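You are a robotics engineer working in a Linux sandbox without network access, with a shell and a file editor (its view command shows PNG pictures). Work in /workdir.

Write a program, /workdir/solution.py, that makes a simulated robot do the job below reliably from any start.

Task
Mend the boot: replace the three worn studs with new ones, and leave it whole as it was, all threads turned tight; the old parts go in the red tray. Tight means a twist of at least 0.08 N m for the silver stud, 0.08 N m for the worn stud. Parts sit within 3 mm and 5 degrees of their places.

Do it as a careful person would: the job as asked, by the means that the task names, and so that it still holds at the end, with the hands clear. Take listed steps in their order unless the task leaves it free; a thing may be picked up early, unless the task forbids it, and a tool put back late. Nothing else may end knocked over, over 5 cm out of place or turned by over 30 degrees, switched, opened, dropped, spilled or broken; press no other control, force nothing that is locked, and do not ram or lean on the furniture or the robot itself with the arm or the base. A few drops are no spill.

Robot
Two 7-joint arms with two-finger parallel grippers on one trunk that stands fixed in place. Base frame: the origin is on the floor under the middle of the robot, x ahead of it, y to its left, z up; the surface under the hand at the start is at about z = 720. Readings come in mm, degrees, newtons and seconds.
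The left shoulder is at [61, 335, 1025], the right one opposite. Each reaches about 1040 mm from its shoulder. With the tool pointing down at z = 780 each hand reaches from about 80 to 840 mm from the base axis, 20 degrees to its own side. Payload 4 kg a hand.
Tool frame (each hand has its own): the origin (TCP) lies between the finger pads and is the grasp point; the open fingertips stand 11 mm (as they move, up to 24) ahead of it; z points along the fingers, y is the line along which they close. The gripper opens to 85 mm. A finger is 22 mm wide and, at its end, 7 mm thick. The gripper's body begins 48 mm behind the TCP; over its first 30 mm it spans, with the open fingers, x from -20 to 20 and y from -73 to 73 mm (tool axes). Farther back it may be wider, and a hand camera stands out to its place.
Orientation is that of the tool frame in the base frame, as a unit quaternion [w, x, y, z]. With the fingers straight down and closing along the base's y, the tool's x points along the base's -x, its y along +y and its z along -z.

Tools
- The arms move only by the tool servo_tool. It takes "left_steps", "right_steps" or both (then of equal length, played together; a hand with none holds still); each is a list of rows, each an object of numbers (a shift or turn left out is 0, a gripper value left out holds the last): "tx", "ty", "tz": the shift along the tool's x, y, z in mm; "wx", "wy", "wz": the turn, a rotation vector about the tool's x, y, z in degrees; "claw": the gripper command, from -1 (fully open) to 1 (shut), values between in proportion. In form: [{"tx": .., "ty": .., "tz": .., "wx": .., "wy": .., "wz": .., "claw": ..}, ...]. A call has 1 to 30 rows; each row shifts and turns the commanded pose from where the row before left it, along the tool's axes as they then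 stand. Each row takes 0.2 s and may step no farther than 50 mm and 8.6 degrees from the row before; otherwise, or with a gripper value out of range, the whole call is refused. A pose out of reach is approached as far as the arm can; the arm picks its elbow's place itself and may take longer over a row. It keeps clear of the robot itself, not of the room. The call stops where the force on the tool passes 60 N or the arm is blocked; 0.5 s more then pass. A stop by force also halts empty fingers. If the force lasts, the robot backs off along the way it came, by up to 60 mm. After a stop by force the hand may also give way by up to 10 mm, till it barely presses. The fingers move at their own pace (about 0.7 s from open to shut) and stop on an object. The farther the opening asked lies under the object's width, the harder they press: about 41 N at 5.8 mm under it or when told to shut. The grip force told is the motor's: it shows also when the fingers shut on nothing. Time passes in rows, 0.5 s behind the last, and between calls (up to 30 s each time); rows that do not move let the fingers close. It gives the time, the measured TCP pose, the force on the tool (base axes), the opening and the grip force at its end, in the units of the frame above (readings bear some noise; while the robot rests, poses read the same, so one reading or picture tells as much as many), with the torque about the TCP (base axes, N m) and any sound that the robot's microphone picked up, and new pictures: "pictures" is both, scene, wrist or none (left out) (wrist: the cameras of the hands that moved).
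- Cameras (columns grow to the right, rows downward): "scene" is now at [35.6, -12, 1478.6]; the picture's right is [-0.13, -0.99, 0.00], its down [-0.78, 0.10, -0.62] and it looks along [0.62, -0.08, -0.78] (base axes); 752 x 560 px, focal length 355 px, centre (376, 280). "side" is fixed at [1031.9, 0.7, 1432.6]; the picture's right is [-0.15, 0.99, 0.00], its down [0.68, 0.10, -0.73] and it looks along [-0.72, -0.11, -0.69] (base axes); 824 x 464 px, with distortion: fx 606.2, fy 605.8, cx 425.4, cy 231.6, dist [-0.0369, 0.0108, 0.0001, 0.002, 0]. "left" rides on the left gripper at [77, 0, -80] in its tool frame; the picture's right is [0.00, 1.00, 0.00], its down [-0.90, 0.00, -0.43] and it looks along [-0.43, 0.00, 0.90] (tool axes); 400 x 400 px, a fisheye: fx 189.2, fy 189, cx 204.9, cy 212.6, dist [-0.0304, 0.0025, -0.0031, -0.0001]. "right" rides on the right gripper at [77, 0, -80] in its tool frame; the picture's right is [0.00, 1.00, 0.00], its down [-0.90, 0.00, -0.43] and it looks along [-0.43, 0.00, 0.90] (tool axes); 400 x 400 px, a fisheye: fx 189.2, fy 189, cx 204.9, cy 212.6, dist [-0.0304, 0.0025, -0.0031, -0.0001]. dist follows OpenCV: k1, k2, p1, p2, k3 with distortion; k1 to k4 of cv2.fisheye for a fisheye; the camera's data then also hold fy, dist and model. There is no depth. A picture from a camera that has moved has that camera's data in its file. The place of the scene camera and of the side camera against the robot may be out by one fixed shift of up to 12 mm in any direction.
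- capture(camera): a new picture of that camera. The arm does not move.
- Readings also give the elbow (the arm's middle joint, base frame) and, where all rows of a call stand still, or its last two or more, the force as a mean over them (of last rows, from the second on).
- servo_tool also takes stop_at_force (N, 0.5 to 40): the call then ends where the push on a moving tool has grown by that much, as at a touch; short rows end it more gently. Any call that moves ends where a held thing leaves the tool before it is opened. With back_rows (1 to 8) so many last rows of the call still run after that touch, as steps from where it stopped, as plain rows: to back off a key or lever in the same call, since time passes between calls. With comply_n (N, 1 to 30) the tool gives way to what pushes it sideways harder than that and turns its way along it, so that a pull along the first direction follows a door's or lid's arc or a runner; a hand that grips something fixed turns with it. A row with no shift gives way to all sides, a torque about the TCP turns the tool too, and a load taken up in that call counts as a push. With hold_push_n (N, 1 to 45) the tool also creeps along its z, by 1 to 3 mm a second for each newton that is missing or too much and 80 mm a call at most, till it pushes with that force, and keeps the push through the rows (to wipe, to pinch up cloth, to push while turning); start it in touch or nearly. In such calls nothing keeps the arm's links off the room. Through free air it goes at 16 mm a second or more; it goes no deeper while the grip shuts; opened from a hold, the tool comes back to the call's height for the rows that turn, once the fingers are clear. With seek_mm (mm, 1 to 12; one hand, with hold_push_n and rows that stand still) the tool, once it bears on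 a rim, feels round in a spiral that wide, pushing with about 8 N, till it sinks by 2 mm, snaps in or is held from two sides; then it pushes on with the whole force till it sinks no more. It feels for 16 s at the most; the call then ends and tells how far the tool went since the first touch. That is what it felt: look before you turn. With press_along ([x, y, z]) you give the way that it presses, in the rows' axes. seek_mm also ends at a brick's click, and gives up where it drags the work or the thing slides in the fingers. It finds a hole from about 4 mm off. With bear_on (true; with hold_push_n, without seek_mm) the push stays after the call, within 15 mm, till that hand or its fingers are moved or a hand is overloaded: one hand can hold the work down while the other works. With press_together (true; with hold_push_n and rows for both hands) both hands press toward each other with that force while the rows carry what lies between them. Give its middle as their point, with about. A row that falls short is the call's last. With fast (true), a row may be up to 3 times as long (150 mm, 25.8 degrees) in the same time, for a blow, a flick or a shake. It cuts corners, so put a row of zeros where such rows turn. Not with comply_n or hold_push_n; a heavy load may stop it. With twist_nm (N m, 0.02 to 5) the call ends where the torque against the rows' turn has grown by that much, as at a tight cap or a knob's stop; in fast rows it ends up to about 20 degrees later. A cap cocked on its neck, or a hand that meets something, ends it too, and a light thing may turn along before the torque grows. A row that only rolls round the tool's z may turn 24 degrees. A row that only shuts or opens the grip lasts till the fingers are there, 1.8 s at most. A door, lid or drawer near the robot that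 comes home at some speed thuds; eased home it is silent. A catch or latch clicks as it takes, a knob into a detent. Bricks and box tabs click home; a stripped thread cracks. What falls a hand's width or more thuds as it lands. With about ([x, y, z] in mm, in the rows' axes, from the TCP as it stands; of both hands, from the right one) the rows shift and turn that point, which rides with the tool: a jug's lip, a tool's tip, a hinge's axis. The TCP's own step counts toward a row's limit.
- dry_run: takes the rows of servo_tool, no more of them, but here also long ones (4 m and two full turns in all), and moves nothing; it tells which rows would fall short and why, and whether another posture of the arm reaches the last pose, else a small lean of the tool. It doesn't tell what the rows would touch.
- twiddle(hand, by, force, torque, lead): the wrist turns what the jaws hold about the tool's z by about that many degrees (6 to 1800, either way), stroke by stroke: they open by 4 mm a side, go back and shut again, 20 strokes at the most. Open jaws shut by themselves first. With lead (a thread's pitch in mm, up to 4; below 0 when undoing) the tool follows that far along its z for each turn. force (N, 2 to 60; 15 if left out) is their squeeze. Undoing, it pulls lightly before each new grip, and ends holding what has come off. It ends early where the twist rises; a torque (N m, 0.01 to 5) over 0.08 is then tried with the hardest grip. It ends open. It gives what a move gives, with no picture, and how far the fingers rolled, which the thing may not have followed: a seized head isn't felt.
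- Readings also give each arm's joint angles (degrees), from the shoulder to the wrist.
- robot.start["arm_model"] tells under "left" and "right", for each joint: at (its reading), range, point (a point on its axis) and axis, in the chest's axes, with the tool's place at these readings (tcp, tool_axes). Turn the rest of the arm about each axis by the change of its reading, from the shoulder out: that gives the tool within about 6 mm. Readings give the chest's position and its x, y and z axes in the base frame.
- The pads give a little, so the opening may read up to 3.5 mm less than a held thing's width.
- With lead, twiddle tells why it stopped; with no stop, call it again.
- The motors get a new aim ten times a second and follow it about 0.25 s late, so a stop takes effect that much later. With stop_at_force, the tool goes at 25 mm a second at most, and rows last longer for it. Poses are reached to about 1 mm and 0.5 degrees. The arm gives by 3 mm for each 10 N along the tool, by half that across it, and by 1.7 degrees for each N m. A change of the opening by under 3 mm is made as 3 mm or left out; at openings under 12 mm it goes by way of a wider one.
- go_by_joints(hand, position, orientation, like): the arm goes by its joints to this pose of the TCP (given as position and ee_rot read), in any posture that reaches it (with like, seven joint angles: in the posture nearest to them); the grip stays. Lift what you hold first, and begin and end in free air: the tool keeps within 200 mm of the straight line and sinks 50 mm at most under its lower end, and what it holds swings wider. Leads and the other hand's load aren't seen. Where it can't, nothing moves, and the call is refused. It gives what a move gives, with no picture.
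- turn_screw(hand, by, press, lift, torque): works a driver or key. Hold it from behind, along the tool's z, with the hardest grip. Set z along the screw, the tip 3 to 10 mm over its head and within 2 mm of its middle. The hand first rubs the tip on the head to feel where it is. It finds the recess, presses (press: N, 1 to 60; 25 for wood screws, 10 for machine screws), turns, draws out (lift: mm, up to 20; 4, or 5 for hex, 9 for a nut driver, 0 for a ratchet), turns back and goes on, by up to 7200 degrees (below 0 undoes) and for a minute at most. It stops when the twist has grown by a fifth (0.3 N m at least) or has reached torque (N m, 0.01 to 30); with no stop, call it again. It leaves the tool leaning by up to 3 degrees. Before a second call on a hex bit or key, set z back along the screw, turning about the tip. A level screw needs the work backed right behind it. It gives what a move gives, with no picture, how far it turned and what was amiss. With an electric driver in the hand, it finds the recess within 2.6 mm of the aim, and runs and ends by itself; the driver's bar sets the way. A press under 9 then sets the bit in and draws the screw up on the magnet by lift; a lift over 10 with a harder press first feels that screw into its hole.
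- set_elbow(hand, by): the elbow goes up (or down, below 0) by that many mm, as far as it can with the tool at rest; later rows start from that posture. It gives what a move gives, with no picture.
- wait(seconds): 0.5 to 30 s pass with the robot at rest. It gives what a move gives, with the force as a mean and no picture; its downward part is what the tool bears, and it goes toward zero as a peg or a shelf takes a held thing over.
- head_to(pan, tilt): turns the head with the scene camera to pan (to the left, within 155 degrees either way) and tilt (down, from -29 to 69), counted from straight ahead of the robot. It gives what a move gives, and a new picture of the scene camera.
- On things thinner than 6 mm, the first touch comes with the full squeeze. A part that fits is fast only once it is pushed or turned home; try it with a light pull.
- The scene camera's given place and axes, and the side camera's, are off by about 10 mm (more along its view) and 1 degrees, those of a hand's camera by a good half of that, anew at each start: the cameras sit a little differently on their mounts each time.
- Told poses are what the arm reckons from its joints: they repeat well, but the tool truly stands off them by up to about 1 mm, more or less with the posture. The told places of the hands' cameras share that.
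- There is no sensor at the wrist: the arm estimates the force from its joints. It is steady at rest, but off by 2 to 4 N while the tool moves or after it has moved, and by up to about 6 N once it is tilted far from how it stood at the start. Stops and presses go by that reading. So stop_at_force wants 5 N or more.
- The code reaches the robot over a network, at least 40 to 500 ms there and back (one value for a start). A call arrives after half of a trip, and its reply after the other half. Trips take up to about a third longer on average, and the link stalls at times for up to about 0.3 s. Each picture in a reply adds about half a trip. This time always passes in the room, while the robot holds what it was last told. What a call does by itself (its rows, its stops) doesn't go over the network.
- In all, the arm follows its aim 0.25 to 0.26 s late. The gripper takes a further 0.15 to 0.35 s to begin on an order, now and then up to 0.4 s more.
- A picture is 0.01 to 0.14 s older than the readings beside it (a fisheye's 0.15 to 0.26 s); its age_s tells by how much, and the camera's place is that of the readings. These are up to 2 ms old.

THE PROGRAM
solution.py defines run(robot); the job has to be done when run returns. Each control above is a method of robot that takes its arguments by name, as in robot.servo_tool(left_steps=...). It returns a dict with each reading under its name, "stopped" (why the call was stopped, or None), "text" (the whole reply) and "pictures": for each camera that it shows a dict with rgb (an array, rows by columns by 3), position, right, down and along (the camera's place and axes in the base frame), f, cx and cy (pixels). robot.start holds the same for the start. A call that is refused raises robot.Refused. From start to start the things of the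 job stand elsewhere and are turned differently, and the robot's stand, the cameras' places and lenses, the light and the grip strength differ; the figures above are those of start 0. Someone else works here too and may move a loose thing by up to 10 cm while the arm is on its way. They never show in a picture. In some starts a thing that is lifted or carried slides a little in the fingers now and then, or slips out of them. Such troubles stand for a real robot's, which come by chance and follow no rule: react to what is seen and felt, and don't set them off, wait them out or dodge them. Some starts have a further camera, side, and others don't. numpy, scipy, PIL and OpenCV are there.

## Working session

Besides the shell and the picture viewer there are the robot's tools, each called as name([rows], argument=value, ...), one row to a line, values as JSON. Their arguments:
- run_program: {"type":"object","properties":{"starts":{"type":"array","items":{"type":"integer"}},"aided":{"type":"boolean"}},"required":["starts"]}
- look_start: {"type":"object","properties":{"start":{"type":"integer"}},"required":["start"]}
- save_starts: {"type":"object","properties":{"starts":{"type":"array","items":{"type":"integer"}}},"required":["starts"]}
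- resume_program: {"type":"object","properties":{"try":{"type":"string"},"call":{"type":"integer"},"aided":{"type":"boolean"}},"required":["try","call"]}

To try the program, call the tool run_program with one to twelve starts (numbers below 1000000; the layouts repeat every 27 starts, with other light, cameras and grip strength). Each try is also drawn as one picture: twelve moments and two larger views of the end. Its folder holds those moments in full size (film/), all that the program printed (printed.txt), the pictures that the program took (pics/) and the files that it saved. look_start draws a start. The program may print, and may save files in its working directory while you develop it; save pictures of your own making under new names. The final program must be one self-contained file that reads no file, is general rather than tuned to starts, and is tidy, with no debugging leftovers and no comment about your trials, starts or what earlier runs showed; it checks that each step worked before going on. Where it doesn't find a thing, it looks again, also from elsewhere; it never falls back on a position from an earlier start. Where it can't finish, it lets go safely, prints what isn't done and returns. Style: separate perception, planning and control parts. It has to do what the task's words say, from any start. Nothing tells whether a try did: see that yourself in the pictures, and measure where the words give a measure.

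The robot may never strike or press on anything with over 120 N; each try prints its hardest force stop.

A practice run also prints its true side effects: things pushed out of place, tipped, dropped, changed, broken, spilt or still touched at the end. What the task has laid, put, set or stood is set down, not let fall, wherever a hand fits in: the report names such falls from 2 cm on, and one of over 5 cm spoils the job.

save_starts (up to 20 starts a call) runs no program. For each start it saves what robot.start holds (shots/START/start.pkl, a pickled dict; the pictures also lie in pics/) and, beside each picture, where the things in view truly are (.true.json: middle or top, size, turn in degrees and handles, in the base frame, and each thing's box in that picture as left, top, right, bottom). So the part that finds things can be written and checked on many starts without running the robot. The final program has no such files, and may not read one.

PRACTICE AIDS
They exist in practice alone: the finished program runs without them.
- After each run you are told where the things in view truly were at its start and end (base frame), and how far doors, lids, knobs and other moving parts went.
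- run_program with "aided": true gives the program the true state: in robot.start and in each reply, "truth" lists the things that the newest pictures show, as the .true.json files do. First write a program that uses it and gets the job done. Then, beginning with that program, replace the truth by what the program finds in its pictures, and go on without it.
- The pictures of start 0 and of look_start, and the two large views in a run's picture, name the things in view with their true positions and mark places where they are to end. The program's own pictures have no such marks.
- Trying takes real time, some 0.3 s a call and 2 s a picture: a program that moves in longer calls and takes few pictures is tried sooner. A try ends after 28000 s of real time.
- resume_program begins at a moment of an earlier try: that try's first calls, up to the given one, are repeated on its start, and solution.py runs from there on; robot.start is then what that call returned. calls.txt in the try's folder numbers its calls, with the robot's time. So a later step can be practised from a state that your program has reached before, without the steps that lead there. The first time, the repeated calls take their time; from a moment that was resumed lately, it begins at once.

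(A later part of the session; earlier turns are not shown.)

```bash
cd /workdir; cat src/00_head.py src/10_geometry.py src/20_view.py src/22_boot.py
```

```text
"""Mend the boot: change its three worn studs for new ones.

The new studs lie about on their sides. Each is laid on the drilled block, taken from there with a leaning
hand and stood in one of the block's holes, where it can be gripped from above and screwed into the boot.

Parts of this file: measures, geometry, perception, planning, control, and the job itself.
Lengths are in mm, angles in degrees, forces in N; places are in the robot's base frame unless said otherwise.
"""
import functools
import itertools
import math
from collections import Counter
from dataclasses import dataclass, field, replace

import cv2
import numpy as np
from scipy import ndimage
from scipy.optimize import least_squares, minimize
from scipy.spatial.transform import Rotation

# ======================================================================================================
# Measures of the things and of the robot
# ======================================================================================================

TABLE_ABOUT = 720.0                       # the true height is measured on the block
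BOARD_TOP, PLATE_TOP, BLOCK_TOP, SOLE_TOP = 9.0, 17.0, 21.0, 132.0      # above the table

# In the boot's frame: x runs from heel to toe, z is up.
SOLE_WIDTHS = np.array([                  # x, least y, greatest y
    (-144, -9, 7), (-135, -23, 21), (-115, -33, 31), (-90, -35, 33), (-60, -34.5, 29.5), (-20, -36, 24),
    (0, -39, 27), (30, -47, 39), (50, -49.5, 45.5), (80, -46, 46), (100, -39.5, 43), (120, -29, 33),
    (143, -12, 16)])
SOLE = np.vstack([SOLE_WIDTHS[:, [0, 1]], SOLE_WIDTHS[::-1, [0, 2]]])
SOCKETS = np.array([(92, -24.5), (92, 27.5), (35, -31.5), (35, 27.5), (-108, -21), (-108, 21)])
STRIPE = (-37.0, -4.0, 42.7, 8.0)         # boxes: middle x, middle y, half length, half width
PLATE = (0.0, 0.0, 121.0, 52.0)
BLOCK_FROM_BOOT = (150.0, -150.5)         # about; the boot's stand is loose on the board

# In the block's frame.
BLOCK = (0.0, 0.0, 75.0, 45.0)
BOARD = (-150.0, 100.0, 260.0, 165.0)
HOLES = np.array([(x, y, 0.0) for y in (-25, 25) for x in (-50, 0, 50)])

TRAY_HALF = (60.0, 45.0)
TRAY_RIM, TRAY_FLOOR, TRAY_WALL = 22.0, 4.0, 4.0

# A stud's frame: the origin is under the middle of its hexagon, z runs to its tip, x across two flats.
FLATS, CORNERS, HEX_HEIGHT = 17.0, 19.6, 9.0
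PIN_LENGTH, PIN_RADIUS = 5.0, 2.2
CONE = {'new': (8.0, 7.0, 5.0), 'worn': (4.0, 7.3, 6.3)}      # length, radius at the hexagon, at the tip
THREAD_TURN = 1660.0                      # from the thread's mouth to the seat
WORN_STUDS = 3

UPPER_ARM, FOREARM, WRIST_TO_TCP = 420.8, 314.4, 309.5
REACH = 724.0                             # from shoulder to wrist, short of a straight arm
FINGERTIP, PAD_HALF = 24.0, 11.0
FULLY_OPEN = 85.0
CAMERA = (77.0, 0.0, -80.0)               # in tool axes


class Trouble(Exception):
    """A step did not work out."""
# ======================================================================================================
# Geometry
# ======================================================================================================

UP = np.array([0.0, 0.0, 1.0])


def length(vectors):
    return np.linalg.norm(vectors, axis=-1)


def unit(vectors):
    return vectors / (length(vectors)[..., None] + 1e-12)


def spin(vector):
    """The rotation matrix of a rotation vector."""
    return cv2.Rodrigues(np.radians(np.asarray(vector, float)))[0]


def spin_vector(matrix):
    return Rotation.from_matrix(matrix).as_rotvec(degrees=True)


def level(angle):
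    """The level unit vector with this azimuth."""
    return np.array([math.cos(math.radians(angle)), math.sin(math.radians(angle)), 0.0])


def azimuth(vector):
    return math.degrees(math.atan2(vector[1], vector[0]))


def angle_between(a, b):
    return math.degrees(math.acos(np.clip(unit(a) @ unit(b), -1, 1)))


def wrap(angle, period=360):
    return (angle + period / 2) % period - period / 2


def apart(a, b):
    """Distance seen from above."""
    return length(np.asarray(a)[..., :2] - np.asarray(b)[..., :2])


def at_height(points, z):
    points = np.asarray(points, float)[..., :2]
    return np.concatenate([points, np.full(points.shape[:-1] + (1,), float(z))], axis=-1)


def box(x, y, half_x, half_y):
    return np.array([(x - half_x, y - half_y), (x + half_x, y - half_y),
                     (x + half_x, y + half_y), (x - half_x, y + half_y)])


def ring(radius, count=12, start=0.0):
    return radius * np.array([level(start + 360 * i / count)[:2] for i in range(count)])


def grid(xs, ys):
    return np.stack(np.meshgrid(xs, ys), axis=-1).astype(float)


class Pose:
    """A frame: its origin p and its axes, the columns of R."""

    def __init__(self, p, R):
        self.p, self.R = np.array(p, float), np.array(R, float)

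    @classmethod
    def flat(cls, x, y, z, yaw):
        return cls((x, y, z), spin(yaw * UP))

    @property
    def yaw(self):
        return azimuth(self.R[:, 0])

    @property
    def z(self):
        return self.R[:, 2]

    def __call__(self, points):
        """From this frame into the base frame; points with two coordinates lie in its xy plane."""
        points = np.asarray(points, float)
        return self.p + points @ self.R[:, :points.shape[-1]].T

    def __mul__(self, other):
        return Pose(self(other.p), self.R @ other.R)

    def local(self, points):
        return (points - self.p) @ self.R

    def inverse(self):
        return Pose(-self.p @ self.R, self.R.T)

    def shifted(self, by):
        return Pose(self.p + by, self.R)

    def turned(self, vector, about=None):
        about = self.p if about is None else about
        turn = spin(vector)
        return Pose(about + turn @ (self.p - about), turn @ self.R)

    def step_to(self, other):
        """The shift and the turn that lead to another pose, along this one's axes."""
        return self.local(other.p), spin_vector(self.R.T @ other.R)


def pointing(facing, lean=0.0, side_lean=0.0):
    """Axes of a tool that points down with its camera toward `facing`; a lean above 0 lifts the camera."""
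    return spin(facing * UP) @ np.diag([1.0, -1.0, -1.0]) @ spin([0, lean, 0]) @ spin([side_lean, 0, 0])


def tool_with(point, at, R):
    """The tool pose with axes R that has `point` at the tool coordinates `at`."""
    return Pose(point - R @ np.asarray(at, float), R)


def swing_and_facing(R):
    """Splits tool axes into a swing away from straight down and the facing before that swing."""
    swing = unit(np.cross(-UP, R[:, 2])) * angle_between(-UP, R[:, 2])
    return swing, azimuth(spin(-swing) @ R[:, 0])
# ======================================================================================================
# Perception: pictures
# ======================================================================================================

class View:
    """A picture and the camera that took it.

    `mount` is the camera's error on its mount (a shift and a turn along its own axes); it is shared by
    all pictures of one camera. `tool` and `gap` tell where the gripper was, for a hand's camera.
    """

    def __init__(self, picture, mount=None, tool=None, gap=FULLY_OPEN):
        self.rgb = picture['rgb'].astype(np.float32)
        self.told = Pose(picture['position'], np.array([picture[k] for k in ('right', 'down', 'along')]).T)
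        self.focal = np.array([picture['f'], picture.get('fy', picture['f'])])
        self.centre = np.array([picture['cx'], picture['cy']])
        self.fisheye = picture['dist'] if picture.get('model') == 'fisheye' else None
        self.tool, self.gap = tool, gap
        self.remount(np.zeros(6) if mount is None else mount)

    def remount(self, mount):
        self.camera = self.told * Pose(mount[:3], spin(mount[3:]))
        self.derived = {}

    def project(self, points):
        seen = self.camera.local(points)
        across = length(seen[..., :2]) + 1e-9
        angle = np.arctan2(across, seen[..., 2])
        if self.fisheye is None:
            radius = np.tan(np.minimum(angle, 1.5))
        else:
            angle = np.minimum(angle, 1.5)
            radius = angle * np.polyval([*self.fisheye[::-1], 1], angle ** 2)
        return self.centre + self.focal * seen[..., :2] * (radius / across)[..., None]

    def sample(self, image, points):
        """The values of an image of this view where it shows the points."""
        return lookup(image, self.project(points))

    def layer(self, make):
        """An image derived from this one by `make`, computed once."""
        if make not in self.derived:
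            self.derived[make] = make(self)
        return self.derived[make]

    def shows(self, points):
        return self.sample(self.layer(open_part), points) > 0.99

    def pixel_size(self, point):
        return length(point - self.camera.p) / self.focal[0]


def lookup(image, pixels):
    flat = pixels.reshape(-1, 2).astype(np.float32)
    values = cv2.remap(image, np.resize(flat, (len(flat) // 512 + 1, 512, 2)), None, cv2.INTER_LINEAR)
    return values.reshape(-1, *image.shape[2:])[:len(flat)].reshape(pixels.shape[:-1] + image.shape[2:])


def open_part(view):
    """1 where the picture shows the room, 0 on its rim and on the gripper."""
    mask = np.zeros(view.rgb.shape[:2], np.uint8)
    mask[2:-2, 2:-2] = 1
    if view.fisheye is not None:
        rows, columns = np.indices(mask.shape)
        mask[np.hypot(columns - view.centre[0], rows - view.centre[1]) > view.focal[0] * 1.0] = 0
    if view.tool is not None:
        for part in gripper_parts(view.gap):
            outline = cv2.convexHull(view.project(view.tool(part)).round().astype(np.int32))
            cv2.fillConvexPoly(mask, outline, 0)
            cv2.polylines(mask, [outline], True, 0, 3)
    return mask.astype(np.float32)


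def gripper_parts(gap):
    """The corners of the convex pieces of the gripper, in tool axes: four below and four above."""
    half = gap / 2
    tip = FINGERTIP - 13 * max(0.0, (gap - 36) / (FULLY_OPEN - 36)) ** 2
    finger = [(tip, PAD_HALF, half, half + 7.5), (tip - 7, 12, half, half + 14), (tip - 38, 13, half, half + 15),
              (tip - 51, 20, min(half, 20), min(half + 32, 70)), (-66, 20, 10, max(65, min(half + 32, 73)))]
    body = [(-48, 20, 0, 40), (-66, 30, 0, 45), (-90, 36, 0, 42)]
    return [np.array([(x * half_x, side * y, z) for z, half_x, *ys in pair for y in ys for x in (-1, 1)])
            for sections in (finger, body) for pair in zip(sections, sections[1:]) for side in (-1, 1)]


def blur(image, sigma):
    return cv2.GaussianBlur(image, (0, 0), sigma)


def drawn(shape, pixels, value=1.0, onto=None):
    """A polygon filled into an image; its corners are given in pixels."""
    onto = np.zeros(shape, np.float32) if onto is None else onto
    return cv2.fillPoly(onto, [np.round(pixels * 16).astype(np.int32)], value, shift=4)
# ======================================================================================================
# Perception: the boot, the block and the tray
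# ======================================================================================================

def sole_pattern(yaw, cell):
    """How bright the sole and its surroundings look from above, and the part of that image which counts."""
    size = 2 * math.ceil(165 / cell) + 1

    def pixels(outline):
        return Pose.flat(0, 0, 0, yaw)(outline)[:, :2] / cell + size // 2

    pattern = drawn((size, size), pixels(SOLE))
    reach = 2 * round(16 / cell) + 1
    counts = cv2.dilate(pattern, cv2.getStructuringElement(cv2.MORPH_ELLIPSE, (reach, reach)))
    drawn(None, pixels(box(*STRIPE)), 0.4, pattern)
    for socket in SOCKETS:
        drawn(None, pixels(socket + ring(9)), 0.4, pattern)
    return blur(pattern, 0.7), counts


def match_sole(view, z, xs, ys, yaws):
    """The best match of the sole in one picture: (score, pose)."""
    cell = xs[1] - xs[0]
    margin = math.ceil(165 / cell)
    wide = [np.arange(-margin, len(values) + margin) * cell + values[0] for values in (xs, ys)]
    points = at_height(grid(*wide), z)
    shown = view.shows(points).astype(np.float32)
    blue = view.sample(view.rgb, points)[..., 2] * shown

    def summed(image, kernel):
        return cv2.matchTemplate(image, kernel, cv2.TM_CCORR)

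    best = (0.0, None)
    for yaw in yaws:
        pattern, counts = sole_pattern(yaw, cell)
        pattern *= counts
        area = summed(shown, counts) + 1
        sum_blue, sum_pattern = summed(blue, counts), summed(shown, pattern)
        together = summed(blue, pattern) - sum_blue * sum_pattern / area
        spread_blue = summed(blue ** 2, counts) - sum_blue ** 2 / area
        spread_pattern = summed(shown, pattern ** 2) - sum_pattern ** 2 / area
        score = together / np.sqrt((np.abs(spread_blue) + 100 * area) * (np.abs(spread_pattern) + 1))
        score *= np.sqrt(area / counts.sum())
        row, column = np.unravel_index(score.argmax(), score.shape)
        if score[row, column] > best[0]:
            best = (float(score[row, column]), Pose.flat(xs[column], ys[row], z, yaw))
    return best


def search_boot(view, z):
    """Searches one picture for the boot anywhere within reach: (score, pose of its sole)."""
    score, pose = match_sole(view, z, np.arange(300, 950, 6.0), np.arange(-750, 750, 6.0), range(0, 360, 8))
    for cell, turn in ((3.0, 2.0), (1.0, 0.5)):
        if pose is not None:
            steps = np.arange(-3, 4)
            score, pose = match_sole(view, z, pose.p[0] + cell * steps, pose.p[1] + cell * steps, pose.yaw + turn * steps)
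    return score, pose


def dark_dots(view):
    """By what share each pixel is darker than its surroundings."""
    red = view.rgb[..., 0]
    around = cv2.medianBlur(red.astype(np.uint8), 19).astype(np.float32)
    return blur(np.clip(1 - (red + 5) / (around + 5), 0, 1) * (around > 30), 0.8) * view.layer(open_part)


def dot_at(view, place, radius, least=0.25):
    """The middle of the dark dot of this radius nearest to a place, in pixels; None if there is none."""
    size = radius / view.pixel_size(place)
    half = math.ceil(3 * size + 3)
    column, row = view.project(place).round().astype(int)
    window = np.s_[max(row - half, 0):row + half + 1, max(column - half, 0):column + half + 1]
    dots = view.layer(dark_dots)[window]
    if dots.shape != (2 * half + 1, 2 * half + 1):
        return None
    offsets = grid(*[np.arange(-half, half + 1)] * 2)
    peak = np.unravel_index((dots * (length(offsets) < 2 * size + 1)).argmax(), dots.shape)
    labels, _ = ndimage.label(dots > 0.35 * dots[peak])
    blob = labels == labels[peak]
    if (dots[peak] < least or blob.sum() > 2.2 * math.pi * (size + 1) ** 2
            or not view.layer(open_part)[window][ndimage.binary_dilation(blob)].all()):
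        return None
    weights = np.clip(dots / dots[peak] - 0.35, 0, 0.25) * blob
    return (column, row) + (offsets * weights[..., None]).sum((0, 1)) / weights.sum()


def ray_hit(view, pixel, near):
    """The place at the height of `near`, and close to it, that shows at a pixel."""
    fit = least_squares(lambda xy: view.project(at_height(xy, near[2])) - pixel, near[:2])
    return at_height(fit.x, near[2])


def empty_socket(views, place):
    """The middle of the empty socket near a place, or None if the pictures show none."""
    dots = [(view, dot_at(view, place, 3.0, least=0.6)) for view in views]
    hits = [ray_hit(view, pixel, place) for view, pixel in dots if pixel is not None]
    return np.mean(hits, axis=0) if len(hits) == len(views) and np.ptp(hits, axis=0).max() < 3 else None


def holes_in(view, block, search=24):
    """The block's holes in one picture: (places on the block, pixels)."""
    shifts = at_height(grid(*[np.arange(-search, search + 1, 1.5)] * 2), 0).reshape(-1, 3)
    dots = cv2.dilate(view.layer(dark_dots), np.ones((3, 3)))
    scores = view.sample(dots, block(HOLES) + shifts[:, None]).sum(1) - 0.005 * length(shifts)
    found = [(hole, dot_at(view, block(hole) + shifts[scores.argmax()], 2.5)) for hole in HOLES]
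    found = [pair for pair in found if pair[1] is not None]
    return tuple(map(np.array, zip(*found))) if len(found) >= 3 else None


def fit_block(views, guess, mount=None):
    """The block's pose from its holes, and the mount error of the camera that saw them, unless that is given.

    The views are left with that mount error.
    """
    sightings = [(view, holes_in(view, guess)) for view in views]
    sightings = [(view, *holes) for view, holes in sightings if holes]
    if len(sightings) < (3 if mount is None else 1):
        raise Trouble("the block's holes are not to be seen")

    def unpack(values):
        return Pose.flat(*values[:2], guess.p[2], values[2]), values[3:] if mount is None else mount

    def misses(values):
        block, error = unpack(values)
        pixels = []
        for view, holes, seen in sightings:
            view.remount(error)
            pixels.append((view.project(block(holes)) - seen).ravel())
        return np.concatenate([*pixels, error * 0.3 / (6, 6, 6, 0.7, 0.7, 0.7)])

    fit = least_squares(misses, [*guess.p[:2], guess.yaw, *np.zeros(6 if mount is None else 0)], loss='cauchy', f_scale=0.7)
    if np.median(np.abs(misses(fit.x)[:-6])) > 1.2:
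        raise Trouble("the dots seen do not fit the block's holes")
    block, error = unpack(fit.x)
    for view in views:
        view.remount(error)
    return block, error
```

```bash
cd /workdir; cat src/24_stud.py src/26_search.py
```

```text
# ======================================================================================================
# Perception: studs
# ======================================================================================================

class Shape:
    """A stud's skin as patches (place, normal, area) and its edges as pieces (place, way, two normals)."""

    def __init__(self, kind):
        cone, wide, narrow = CONE[kind]
        self.top = HEX_HEIGHT + cone
        self.middle = np.array([0, 0, (self.top - PIN_LENGTH) / 2])
        patches, edges = [], []
        side = CORNERS / 2
        shares = (np.arange(6) + 0.5) / 6
        for angle in range(0, 360, 60):
            normal, along = level(angle), level(angle + 90)
            for share in shares:
                foot = FLATS / 2 * normal + (share - 0.5) * side * along
                patches += [(foot + z * HEX_HEIGHT * UP, normal, side * HEX_HEIGHT / 36) for z in shares]
                edges += [(foot, along, normal, -UP), (foot + HEX_HEIGHT * UP, along, normal, UP),
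                          (side * level(angle + 30) + share * HEX_HEIGHT * UP, UP, normal, level(angle + 60))]
        self.rounds = [(HEX_HEIGHT, self.top, wide, narrow), (0, -PIN_LENGTH, PIN_RADIUS, PIN_RADIUS)]
        for z0, z1, r0, r1 in self.rounds:
            count, end = round(3 * r0) + 2, np.sign(z1) * UP
            for out in at_height(ring(1, count), 0):
                normal = unit(out + (r0 - r1) / (z1 - z0) * UP)
                patches += [((r0 + s * (r1 - r0)) * out + (z0 + s * (z1 - z0)) * UP, normal,
                             math.pi * (r0 + r1) * abs(z1 - z0) / count / 6) for s in shares]
                for z, inner, outer in ((z0, r0, 8.9), (z1, 0, r1)):
                    steps = np.linspace(inner, outer, math.ceil((outer - inner) / 2) + 1)
                    patches += [((a + b) / 2 * out + z * UP, end, math.pi * (b * b - a * a) / count)
                                for a, b in zip(steps, steps[1:])]
                edges.append((r1 * out + z1 * UP, np.cross(UP, out), normal, end))
        self.places, self.normals, self.areas = map(np.array, zip(*patches))
        self.edges = tuple(map(np.array, zip(*edges)))

    def outline(self, eye):
        """The pieces of edge, and of the round parts' sides, that an eye sees: (places, ways)."""
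        places, ways, first, second = self.edges
        seen = np.maximum(((eye - places) * first).sum(1), ((eye - places) * second).sum(1)) > 0
        places, ways = [places[seen]], [ways[seen]]
        for (z0, z1, r0, r1), side in itertools.product(self.rounds, (-90, 90)):
            out = level(azimuth(eye) + side)
            start, end = r0 * out + z0 * UP, r1 * out + z1 * UP
            shares = np.arange(0.8, abs(z1 - z0), 1.5)[:, None] / abs(z1 - z0)
            places.append(start + shares * (end - start))
            ways.append(0 * shares + unit(end - start))
        places, ways = np.vstack(places), np.vstack(ways)
        seen = ~self.hidden(places, eye)
        return places[seen], ways[seen]

    @staticmethod
    def hidden(places, eye):
        """Which places lie behind the hexagon."""
        face = np.clip(places[:, 2], 0, HEX_HEIGHT)
        share = (face - places[:, 2]) / (eye[2] - places[:, 2] + 1e-9)
        return (share > 1e-6) & (length(places[:, :2] + share[:, None] * (eye - places)[:, :2]) < 9)


SHAPES = {kind: Shape(kind) for kind in CONE}


@dataclass
class Stud:
    """A stud as it was seen; `pose` is None while only its place is known."""
    kind: str
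    middle: np.ndarray
    pose: Pose = None
    score: float = 0.0

    @classmethod
    def at(cls, kind, pose, score=0.0):
        return cls(kind, pose(SHAPES[kind].middle), pose, score)

    @property
    def tilt(self):
        return angle_between(self.pose.z, UP)

    @property
    def heading(self):
        """The azimuth of its tip as it lies, or of a flat as it stands."""
        return azimuth(self.pose.R[:, 1]) - 90


def blueness(view):
    """Steel that mirrors the ceiling is bluer than wood, in any light."""
    return blur(np.log(view.rgb[..., 2] + 6) - np.log(view.rgb[..., 0] + 6), 0.6)


def rustiness(view):
    """About 0 on wood, steel and white, in light or shade, and 0.1 on a worn stud; plain red counts as 0."""
    image = np.log(blur(view.rgb, 0.7) + 6) @ np.float32([1, -1.5, 0.5])
    image -= np.median(image[view.layer(open_part) > 0])
    return image * (cv2.dilate(image, np.ones((3, 3))) < 0.22)


def darkness(view):
    return -blur(np.log(view.rgb.mean(2) + 6), 0.6)


def not_black(view):
    bright = blur(view.rgb.mean(2), 0.6)
    return np.clip((bright / np.percentile(bright[view.layer(open_part) > 0], 75) - 0.16) / 0.08, 0, 1)


def edge_field(view):
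    """Edges as the cosine and sine of twice their normal's angle, scaled by their strength."""
    xx = xy = yy = 0
    for image, weight in ((view.layer(darkness), 1.0), (view.layer(blueness), 2.0)):
        dx, dy = (cv2.Scharr(image, cv2.CV_32F, *order) * weight / 32 for order in ((1, 0), (0, 1)))
        xx, xy, yy = xx + dx * dx, xy + dx * dy, yy + dy * dy
    strength = np.sqrt(xx + yy) + 1e-6
    return np.dstack([xx - yy, 2 * xy]) * (view.layer(open_part) / strength / (strength + 0.08))[..., None]


def body_map(view, feature, place):
    """Above 0 where a picture shows the feature more strongly than round about the place, below 0 elsewhere."""
    image = view.layer(feature)

    def values(offsets):
        points = place + offsets.reshape(-1, 2) @ view.camera.R[:, :2].T
        return np.append(view.sample(image, points)[view.shows(points)], view.sample(image, place))

    ground = np.median(values(ring(22, 60)))
    if feature is rustiness:
        ground, contrast = max(ground, 0) + 0.01, 0.05
    else:
        near = values(grid(*[np.arange(-11, 12)] * 2))
        contrast = max(np.percentile(near, 90 if feature is blueness else 70) - ground, 0.15)
    body = np.clip((image - ground) / contrast, 0, 1) * (view.layer(not_black) if feature is blueness else 1)
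    return ((body - 0.45) * view.layer(open_part)).astype(np.float32)


class Evidence:
    """What one picture tells about a stud near a place.

    Besides its edges, a worn stud is dark on the sole and rusty elsewhere. A new one has faces that mirror
    the ceiling, but on the white sole only its edges tell.
    """

    def __init__(self, view, kind, place, on_sole):
        self.view, self.shape, self.mirrors = view, SHAPES[kind], kind == 'new'
        if self.mirrors and on_sole:
            self.body, self.edge_weight = np.zeros(view.rgb.shape[:2], np.float32), 4.0
        else:
            feature = blueness if self.mirrors else darkness if on_sole else rustiness
            self.body, self.edge_weight = body_map(view, feature, place), 1.5

    def score(self, pose, shifts=np.zeros((1, 3))):
        """How well a stud at this pose, moved by each of the shifts, explains the picture."""
        view, shape = self.view, self.shape
        eye = pose.local(view.camera.p)
        offsets = (view.project(pose.p + shifts) - view.project(pose.p))[:, None]
        toward = unit(eye - shape.places)
        facing = (toward * shape.normals).sum(1)
        weights = shape.areas * np.maximum(facing, 0) * ~shape.hidden(shape.places, eye)
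        if self.mirrors:
            weights *= np.clip((2 * facing[:, None] * shape.normals - toward) @ pose.R[2] / 0.4 + 0.6, 0, 1)
        used = weights > 0.02
        body = lookup(self.body, view.project(pose(shape.places[used])) + offsets) @ weights[used]
        places, ways = shape.outline(eye)
        pixels = view.project(pose(places))
        steps = view.project(pose(places + 0.5 * ways)) - pixels
        doubled = 2 * np.arctan2(steps[:, 1], steps[:, 0])
        weights = -np.c_[np.cos(doubled), np.sin(doubled)] * length(steps)[:, None] * view.pixel_size(pose.p) * 3
        edges = (lookup(view.layer(edge_field), pixels + offsets) * weights).sum((1, 2))
        return (body + self.edge_weight * edges) / 100


def resting(kind, place, heading, tilt, ground, sunk=False):
    """The pose of a stud with its middle over a place, resting on the ground or sunk into a hole in it."""
    shape = SHAPES[kind]
    R = spin(heading * UP) @ spin([0, tilt, 0])
    lowest = 0 if sunk else (shape.edges[0] @ R[2]).min()
    return Pose(at_height(place[:2] - (R @ shape.middle)[:2], ground - lowest), R)


class StudFit:
    """Fits the pose of a stud near a place to pictures. It rests on the height `ground`, or is sunk in a hole there."""
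    RESTING_TILTS = (91, 111, 35, 0, 180)

    def __init__(self, views, kind, place, bench, ground=None, sunk=False):
        self.kind, self.place, self.sunk = kind, place, sunk
        self.ground = bench.height_at(place) if ground is None else ground
        self.evidence = [Evidence(view, kind, place, bench.on_sole(place)) for view in views]

    def search(self, reach=7.5):
        """The stud that best explains the pictures, of all the ways it may rest."""
        shifts = at_height(grid(*[np.arange(-reach, reach + 0.1, 1.5)] * 2), 0).reshape(-1, 3)
        guesses = []
        for tilt in (0,) if self.sunk else self.RESTING_TILTS:
            for heading in range(0, 60 if tilt % 180 == 0 else 360, 15):
                pose = resting(self.kind, self.place, heading, tilt, self.ground, self.sunk)
                scores = sum(evidence.score(pose, shifts) for evidence in self.evidence)
                guesses.append((scores.max(), *(self.place + shifts[scores.argmax()])[:2], heading, tilt))
        return max((self.polish(*guess[1:]) for guess in sorted(guesses)[-3:]), key=lambda stud: stud.score)

    def follow(self, stud):
        """The stud as it lies now, given that it has kept its tilt and has hardly moved."""
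        return self.polish(*stud.middle[:2], stud.heading, stud.tilt, keep_tilt=True)

    def polish(self, x, y, heading, tilt, keep_tilt=False):
        def pose_of(values):
            dx, dy, turn, tip, lift = np.r_[values, 0, 0][:5]
            return resting(self.kind, np.array([x + dx, y + dy]), heading + 6 * turn, tilt + 6 * tip,
                           self.ground + lift, self.sunk)

        def cost(values):
            pose = pose_of(values)
            straying = 0.02 * (values[3:] ** 2).sum() + max(length(values[:2]) - 4, 0)
            return straying - np.mean([evidence.score(pose)[0] for evidence in self.evidence])

        count = 3 if keep_tilt or tilt % 180 == 0 else 5
        simplex = np.vstack([np.zeros(count), np.eye(count)]) - 0.15
        best = minimize(cost, simplex[0], method='Nelder-Mead', options=dict(initial_simplex=simplex, xatol=0.08, fatol=0.002))
        return Stud.at(self.kind, pose_of(best.x), -best.fun)


def fit_loose_stud(views, kind, place, bench):
    """The stud that lies near a place, on either side of a step, or stands in one of the block's holes there."""
    grounds = {bench.height_at(at) for at in place + at_height([(0, 0), *ring(9, 8)], 0)}
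    stud = max((StudFit(views, kind, at_height(place, ground + 8.5), bench, ground).search(9)
                for ground in grounds if abs(ground - bench.height_at(place)) < 20), key=lambda stud: stud.score)
    hole = min(bench.block(HOLES), key=lambda hole: apart(hole, stud.middle))
    if apart(hole, stud.middle) < 9:
        sunk = StudFit(views, kind, hole + 6 * UP, bench, sunk=True).search(1.5)
        if apart(hole, sunk.middle) < 2.5 and sunk.score > stud.score - 0.1:
            return Stud.at(kind, Pose(hole, sunk.pose.R), sunk.score)
    return stud


def fit_seated_stud(views, kind, socket, bench, reach):
    """The stud that stands in a socket, at any depth of its thread."""
    return max((StudFit(views, kind, socket + (5 + lift) * UP, bench, socket[2] + lift, sunk=True).search(reach)
                for lift in (0, 2.3, 4.6)), key=lambda stud: stud.score)
# ======================================================================================================
# Perception: searching the bench
# ======================================================================================================

def redness(view):
    """High on the tray, also where it shines pink with glare."""
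    image = np.log(blur(view.rgb, 0.7) + 6) @ np.float32([1, -2, 1])
    return image - np.median(image[view.layer(open_part) > 0])


def small_spots(image, size=17):
    disc = cv2.getStructuringElement(cv2.MORPH_ELLIPSE, (size, size))
    return blur(cv2.morphologyEx(blur(image, 1.0), cv2.MORPH_TOPHAT, disc), 1.5)


def grey_spots(view):
    return small_spots(view.layer(blueness)) * cv2.erode(view.layer(not_black), np.ones((3, 3)))


def rusty_spots(view):
    return 3 * small_spots(view.layer(rustiness).clip(-0.01, 0.12), 27)


def log_colour(view):
    return blur(np.log(view.rgb + 20), 0.7)


def past_boot(view, boot, points):
    """Which points the view shows without the boot in between."""
    sole = drawn((200, 400), SOLE * (1.04, 1.15) + (200, 100))
    free = view.shows(points)
    for z in boot.p[2] - np.array([0, 40, 80]):
        share = np.maximum((z - points[..., 2:]) / (view.camera.p[2] - points[..., 2:]), 0)
        crossing = boot.local(points + share * (view.camera.p - points))[..., :2] + (200, 100)
        free &= (lookup(sole, crossing) < 0.5) | (share[..., 0] == 0)
    return free


def bench_grid(bench, cell, border):
    """Places on and round the board, in rows and columns along the block's axes."""
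    x, y, half_x, half_y = BOARD
    return bench.block(grid(np.arange(x - half_x - border, x + half_x + border, cell),
                            np.arange(y - half_y - border, y + half_y + border, cell)))


def local_median(image):
    return (cv2.medianBlur((image * 200 + 128).clip(0, 255).astype(np.uint8), 21) - np.float32(128)) / 200


def change_since(earlier, view, places, height):
    """How much places `height` above the ground differ from what the nearest earlier picture shows behind them."""
    old = min(earlier, key=lambda old: length(old.camera.p - view.camera.p))
    ground = places + (places - view.camera.p) * height / (view.camera.p[2] - places[..., 2:])
    shown = (view.shows(places) & old.shows(ground))[..., None]
    change = (view.sample(view.layer(log_colour), places) - old.sample(old.layer(log_colour), ground)) * shown
    return (np.abs(change - local_median(change)) * shown - 0.05).max(2).clip(0, 0.2) / 0.2


def spot_studs(views, bench, kind, earlier=()):
    """Places where a loose stud of this kind may lie, the likeliest first: (strength, place).

    What was not there in the earlier pictures counts for more; a new stud on the white sole shows only by that.
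    """
    cell, height = 3.0, 10.0
    places = bench_grid(bench, cell, 260)
    ground = np.full(places.shape[:2], bench.table, np.float32)
    for outline, top in bench.surfaces():
        drawn(None, (bench.block.local(outline) - bench.block.local(places[0, 0]))[:, :2] / cell, top, ground)
    places[..., 2] = ground + height
    weights = [past_boot(view, bench.boot, places) * (1.6 / view.pixel_size(places)).clip(max=1.2) ** 4 for view in views]

    def mean(measure):
        return (sum(weight * measure(view) for view, weight in zip(views, weights)) / (sum(weights) + 0.25)).astype(np.float32)

    def spots(make):
        return mean(lambda view: view.sample(view.layer(make), places))

    changed = np.zeros_like(ground)
    if earlier:
        changed = blur(mean(lambda view: change_since(earlier, view, places, height)), 1.5)
        changed = np.maximum(changed - 3 * local_median(changed), 0)
    if kind == 'worn':
        strength = spots(rusty_spots)
    else:
        strength = np.where(ground < bench.boot.p[2] - 1, spots(grey_spots), 0.2 * changed)
    strength += 0.06 * changed
    peaks = (strength == ndimage.maximum_filter(strength, 7)) & (strength > 0.04)
    found = [(value * bench.likelihood(place, change), place - 1.5 * UP)
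             for value, change, place in zip(strength[peaks], changed[peaks], places[peaks])]
    return sorted(found, key=lambda spot: -spot[0])


def find_studs(views, bench, kind, white, earlier, count=8):
    """The loose studs of this kind that the pictures may show, the likeliest first: (weight, stud)."""
    found = []
    for strength, place in spot_studs(views, bench, kind, earlier)[:count]:
        clear = [view for view in views if past_boot(view, bench.boot, place + at_height(ring(10, 6), 0)).all()]
        stud = Stud(kind, place)
        if clear:
            nearest = sorted(clear, key=lambda view: view.pixel_size(place))[:3]
            fitted = StudFit(nearest, kind, place, bench).search(9 if bench.on_sole(place) else 4.5)
            if fitted.score > 0.5 and kind_by_colour(nearest, fitted, white) == kind:
                stud = fitted
            elif kind_by_colour(nearest, stud, white) not in (kind, None):
                strength *= 0.3
        if strength > 0.02 and not bench.in_socket(stud.middle):
            in_the_way = stud.score > 1 and bench.on_sole(stud.middle)
            found.append((strength * np.clip(stud.score, 0.2, 1.2) * (3 if in_the_way else 1), stud))
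    return sorted(found, key=lambda pair: -pair[0])


def sole_white(views, boot):
    """The blueness that white has in this camera's pictures."""
    bare = boot(np.vstack([grid(np.arange(50, 80, 5), np.arange(-12, 13, 6)).reshape(-1, 2),
                           grid(np.arange(-130, -85, 5), [-3, 3]).reshape(-1, 2)]))
    return np.median(np.concatenate([view.sample(view.layer(blueness), bare)[view.shows(bare)] for view in views]))


def kind_by_colour(views, stud, white):
    """'new' for a grey thing, 'worn' for a rusty brown one and None for any other."""
    blues, rusts = [], []
    for view in views:
        points = stud.middle + np.vstack([ring(radius) for radius in (2, 3.5, 5, 6)]) @ view.camera.R[:, :2].T
        lit = view.sample(view.layer(not_black), points) > 0.5
        blues.append(np.percentile(view.sample(view.layer(blueness), points[lit] if lit.sum() > 10 else points), 80))
        rusts.append(np.median(view.sample(view.layer(rustiness), points)))
    blue, rust = max(blues) - white, np.mean(rusts)
    return 'new' if -0.13 < blue < 0.2 and rust < 0.05 else 'worn' if -0.55 < blue < -0.1 and rust > 0.02 else None


def find_tray(views, bench):
    """The pose of the red tray's underside, or None if the pictures do not show all of it."""
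    cell = 1.5
    places = at_height(bench_grid(bench, cell, 150), bench.table + BOARD_TOP + TRAY_RIM)
    red = seen = 0
    for view in views:
        weights = past_boot(view, bench.boot, places) / view.pixel_size(places) ** 4
        red += weights * (view.sample(view.layer(redness), places) > 0.4)
        seen += weights
    labels, count = ndimage.label(ndimage.binary_opening(ndimage.binary_fill_holes(red > 0.8 * seen), iterations=2))
    for label in range(1, count + 1):
        middle, size, yaw = cv2.minAreaRect(places[labels == label][:, :2].astype(np.float32))
        excess = np.sort(size)[::-1] - 2 * np.array(TRAY_HALF)
        if -9 < excess.min() and excess.max() < 18:
            return Pose.flat(*middle, bench.height_under_tray(middle), yaw + 90 * (size[1] > size[0]))
    return None


def tray_contents(view, tray):
    """The places of the things that lie in the tray, or None if the tray is not where it was."""
    cell = 1.0
    places = tray(at_height(grid(*[np.arange(-half + 8, half - 7, cell) for half in TRAY_HALF]), TRAY_FLOOR + 8))
    shown, red = view.shows(places), view.sample(view.layer(redness), places) > 0.33
    if shown.mean() < 0.25 or red[shown].mean() < 0.6:
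        return None
    labels, count = ndimage.label(ndimage.binary_opening(shown & ~red, iterations=3))
    found = []
    for label in range(1, count + 1):
        blob = places[labels == label]
        blob = blob[np.argsort(blob @ np.linalg.svd(blob - blob.mean(0), full_matrices=False)[2][0])]
        found += [part.mean(0) for part in np.array_split(blob, max(1, round(len(blob) * cell ** 2 / 270)))]
    return found


def brownness(views, boot, white):
    """For each socket, how much browner than the sole the stud in it looks."""
    total = weight = 0
    studs = boot(SOCKETS)[:, None] + at_height(ring(3.5, 8), 11)
    for view in views:
        from_above = view.camera.p[2] > boot.p[2] + 150
        weights = from_above * view.shows(studs).all(1) / view.pixel_size(studs[:, 0]) ** 2
        total += weights * (white - view.sample(view.layer(blueness), studs).mean(1))
        weight += weights
    return total / (weight + 1e-6)
```

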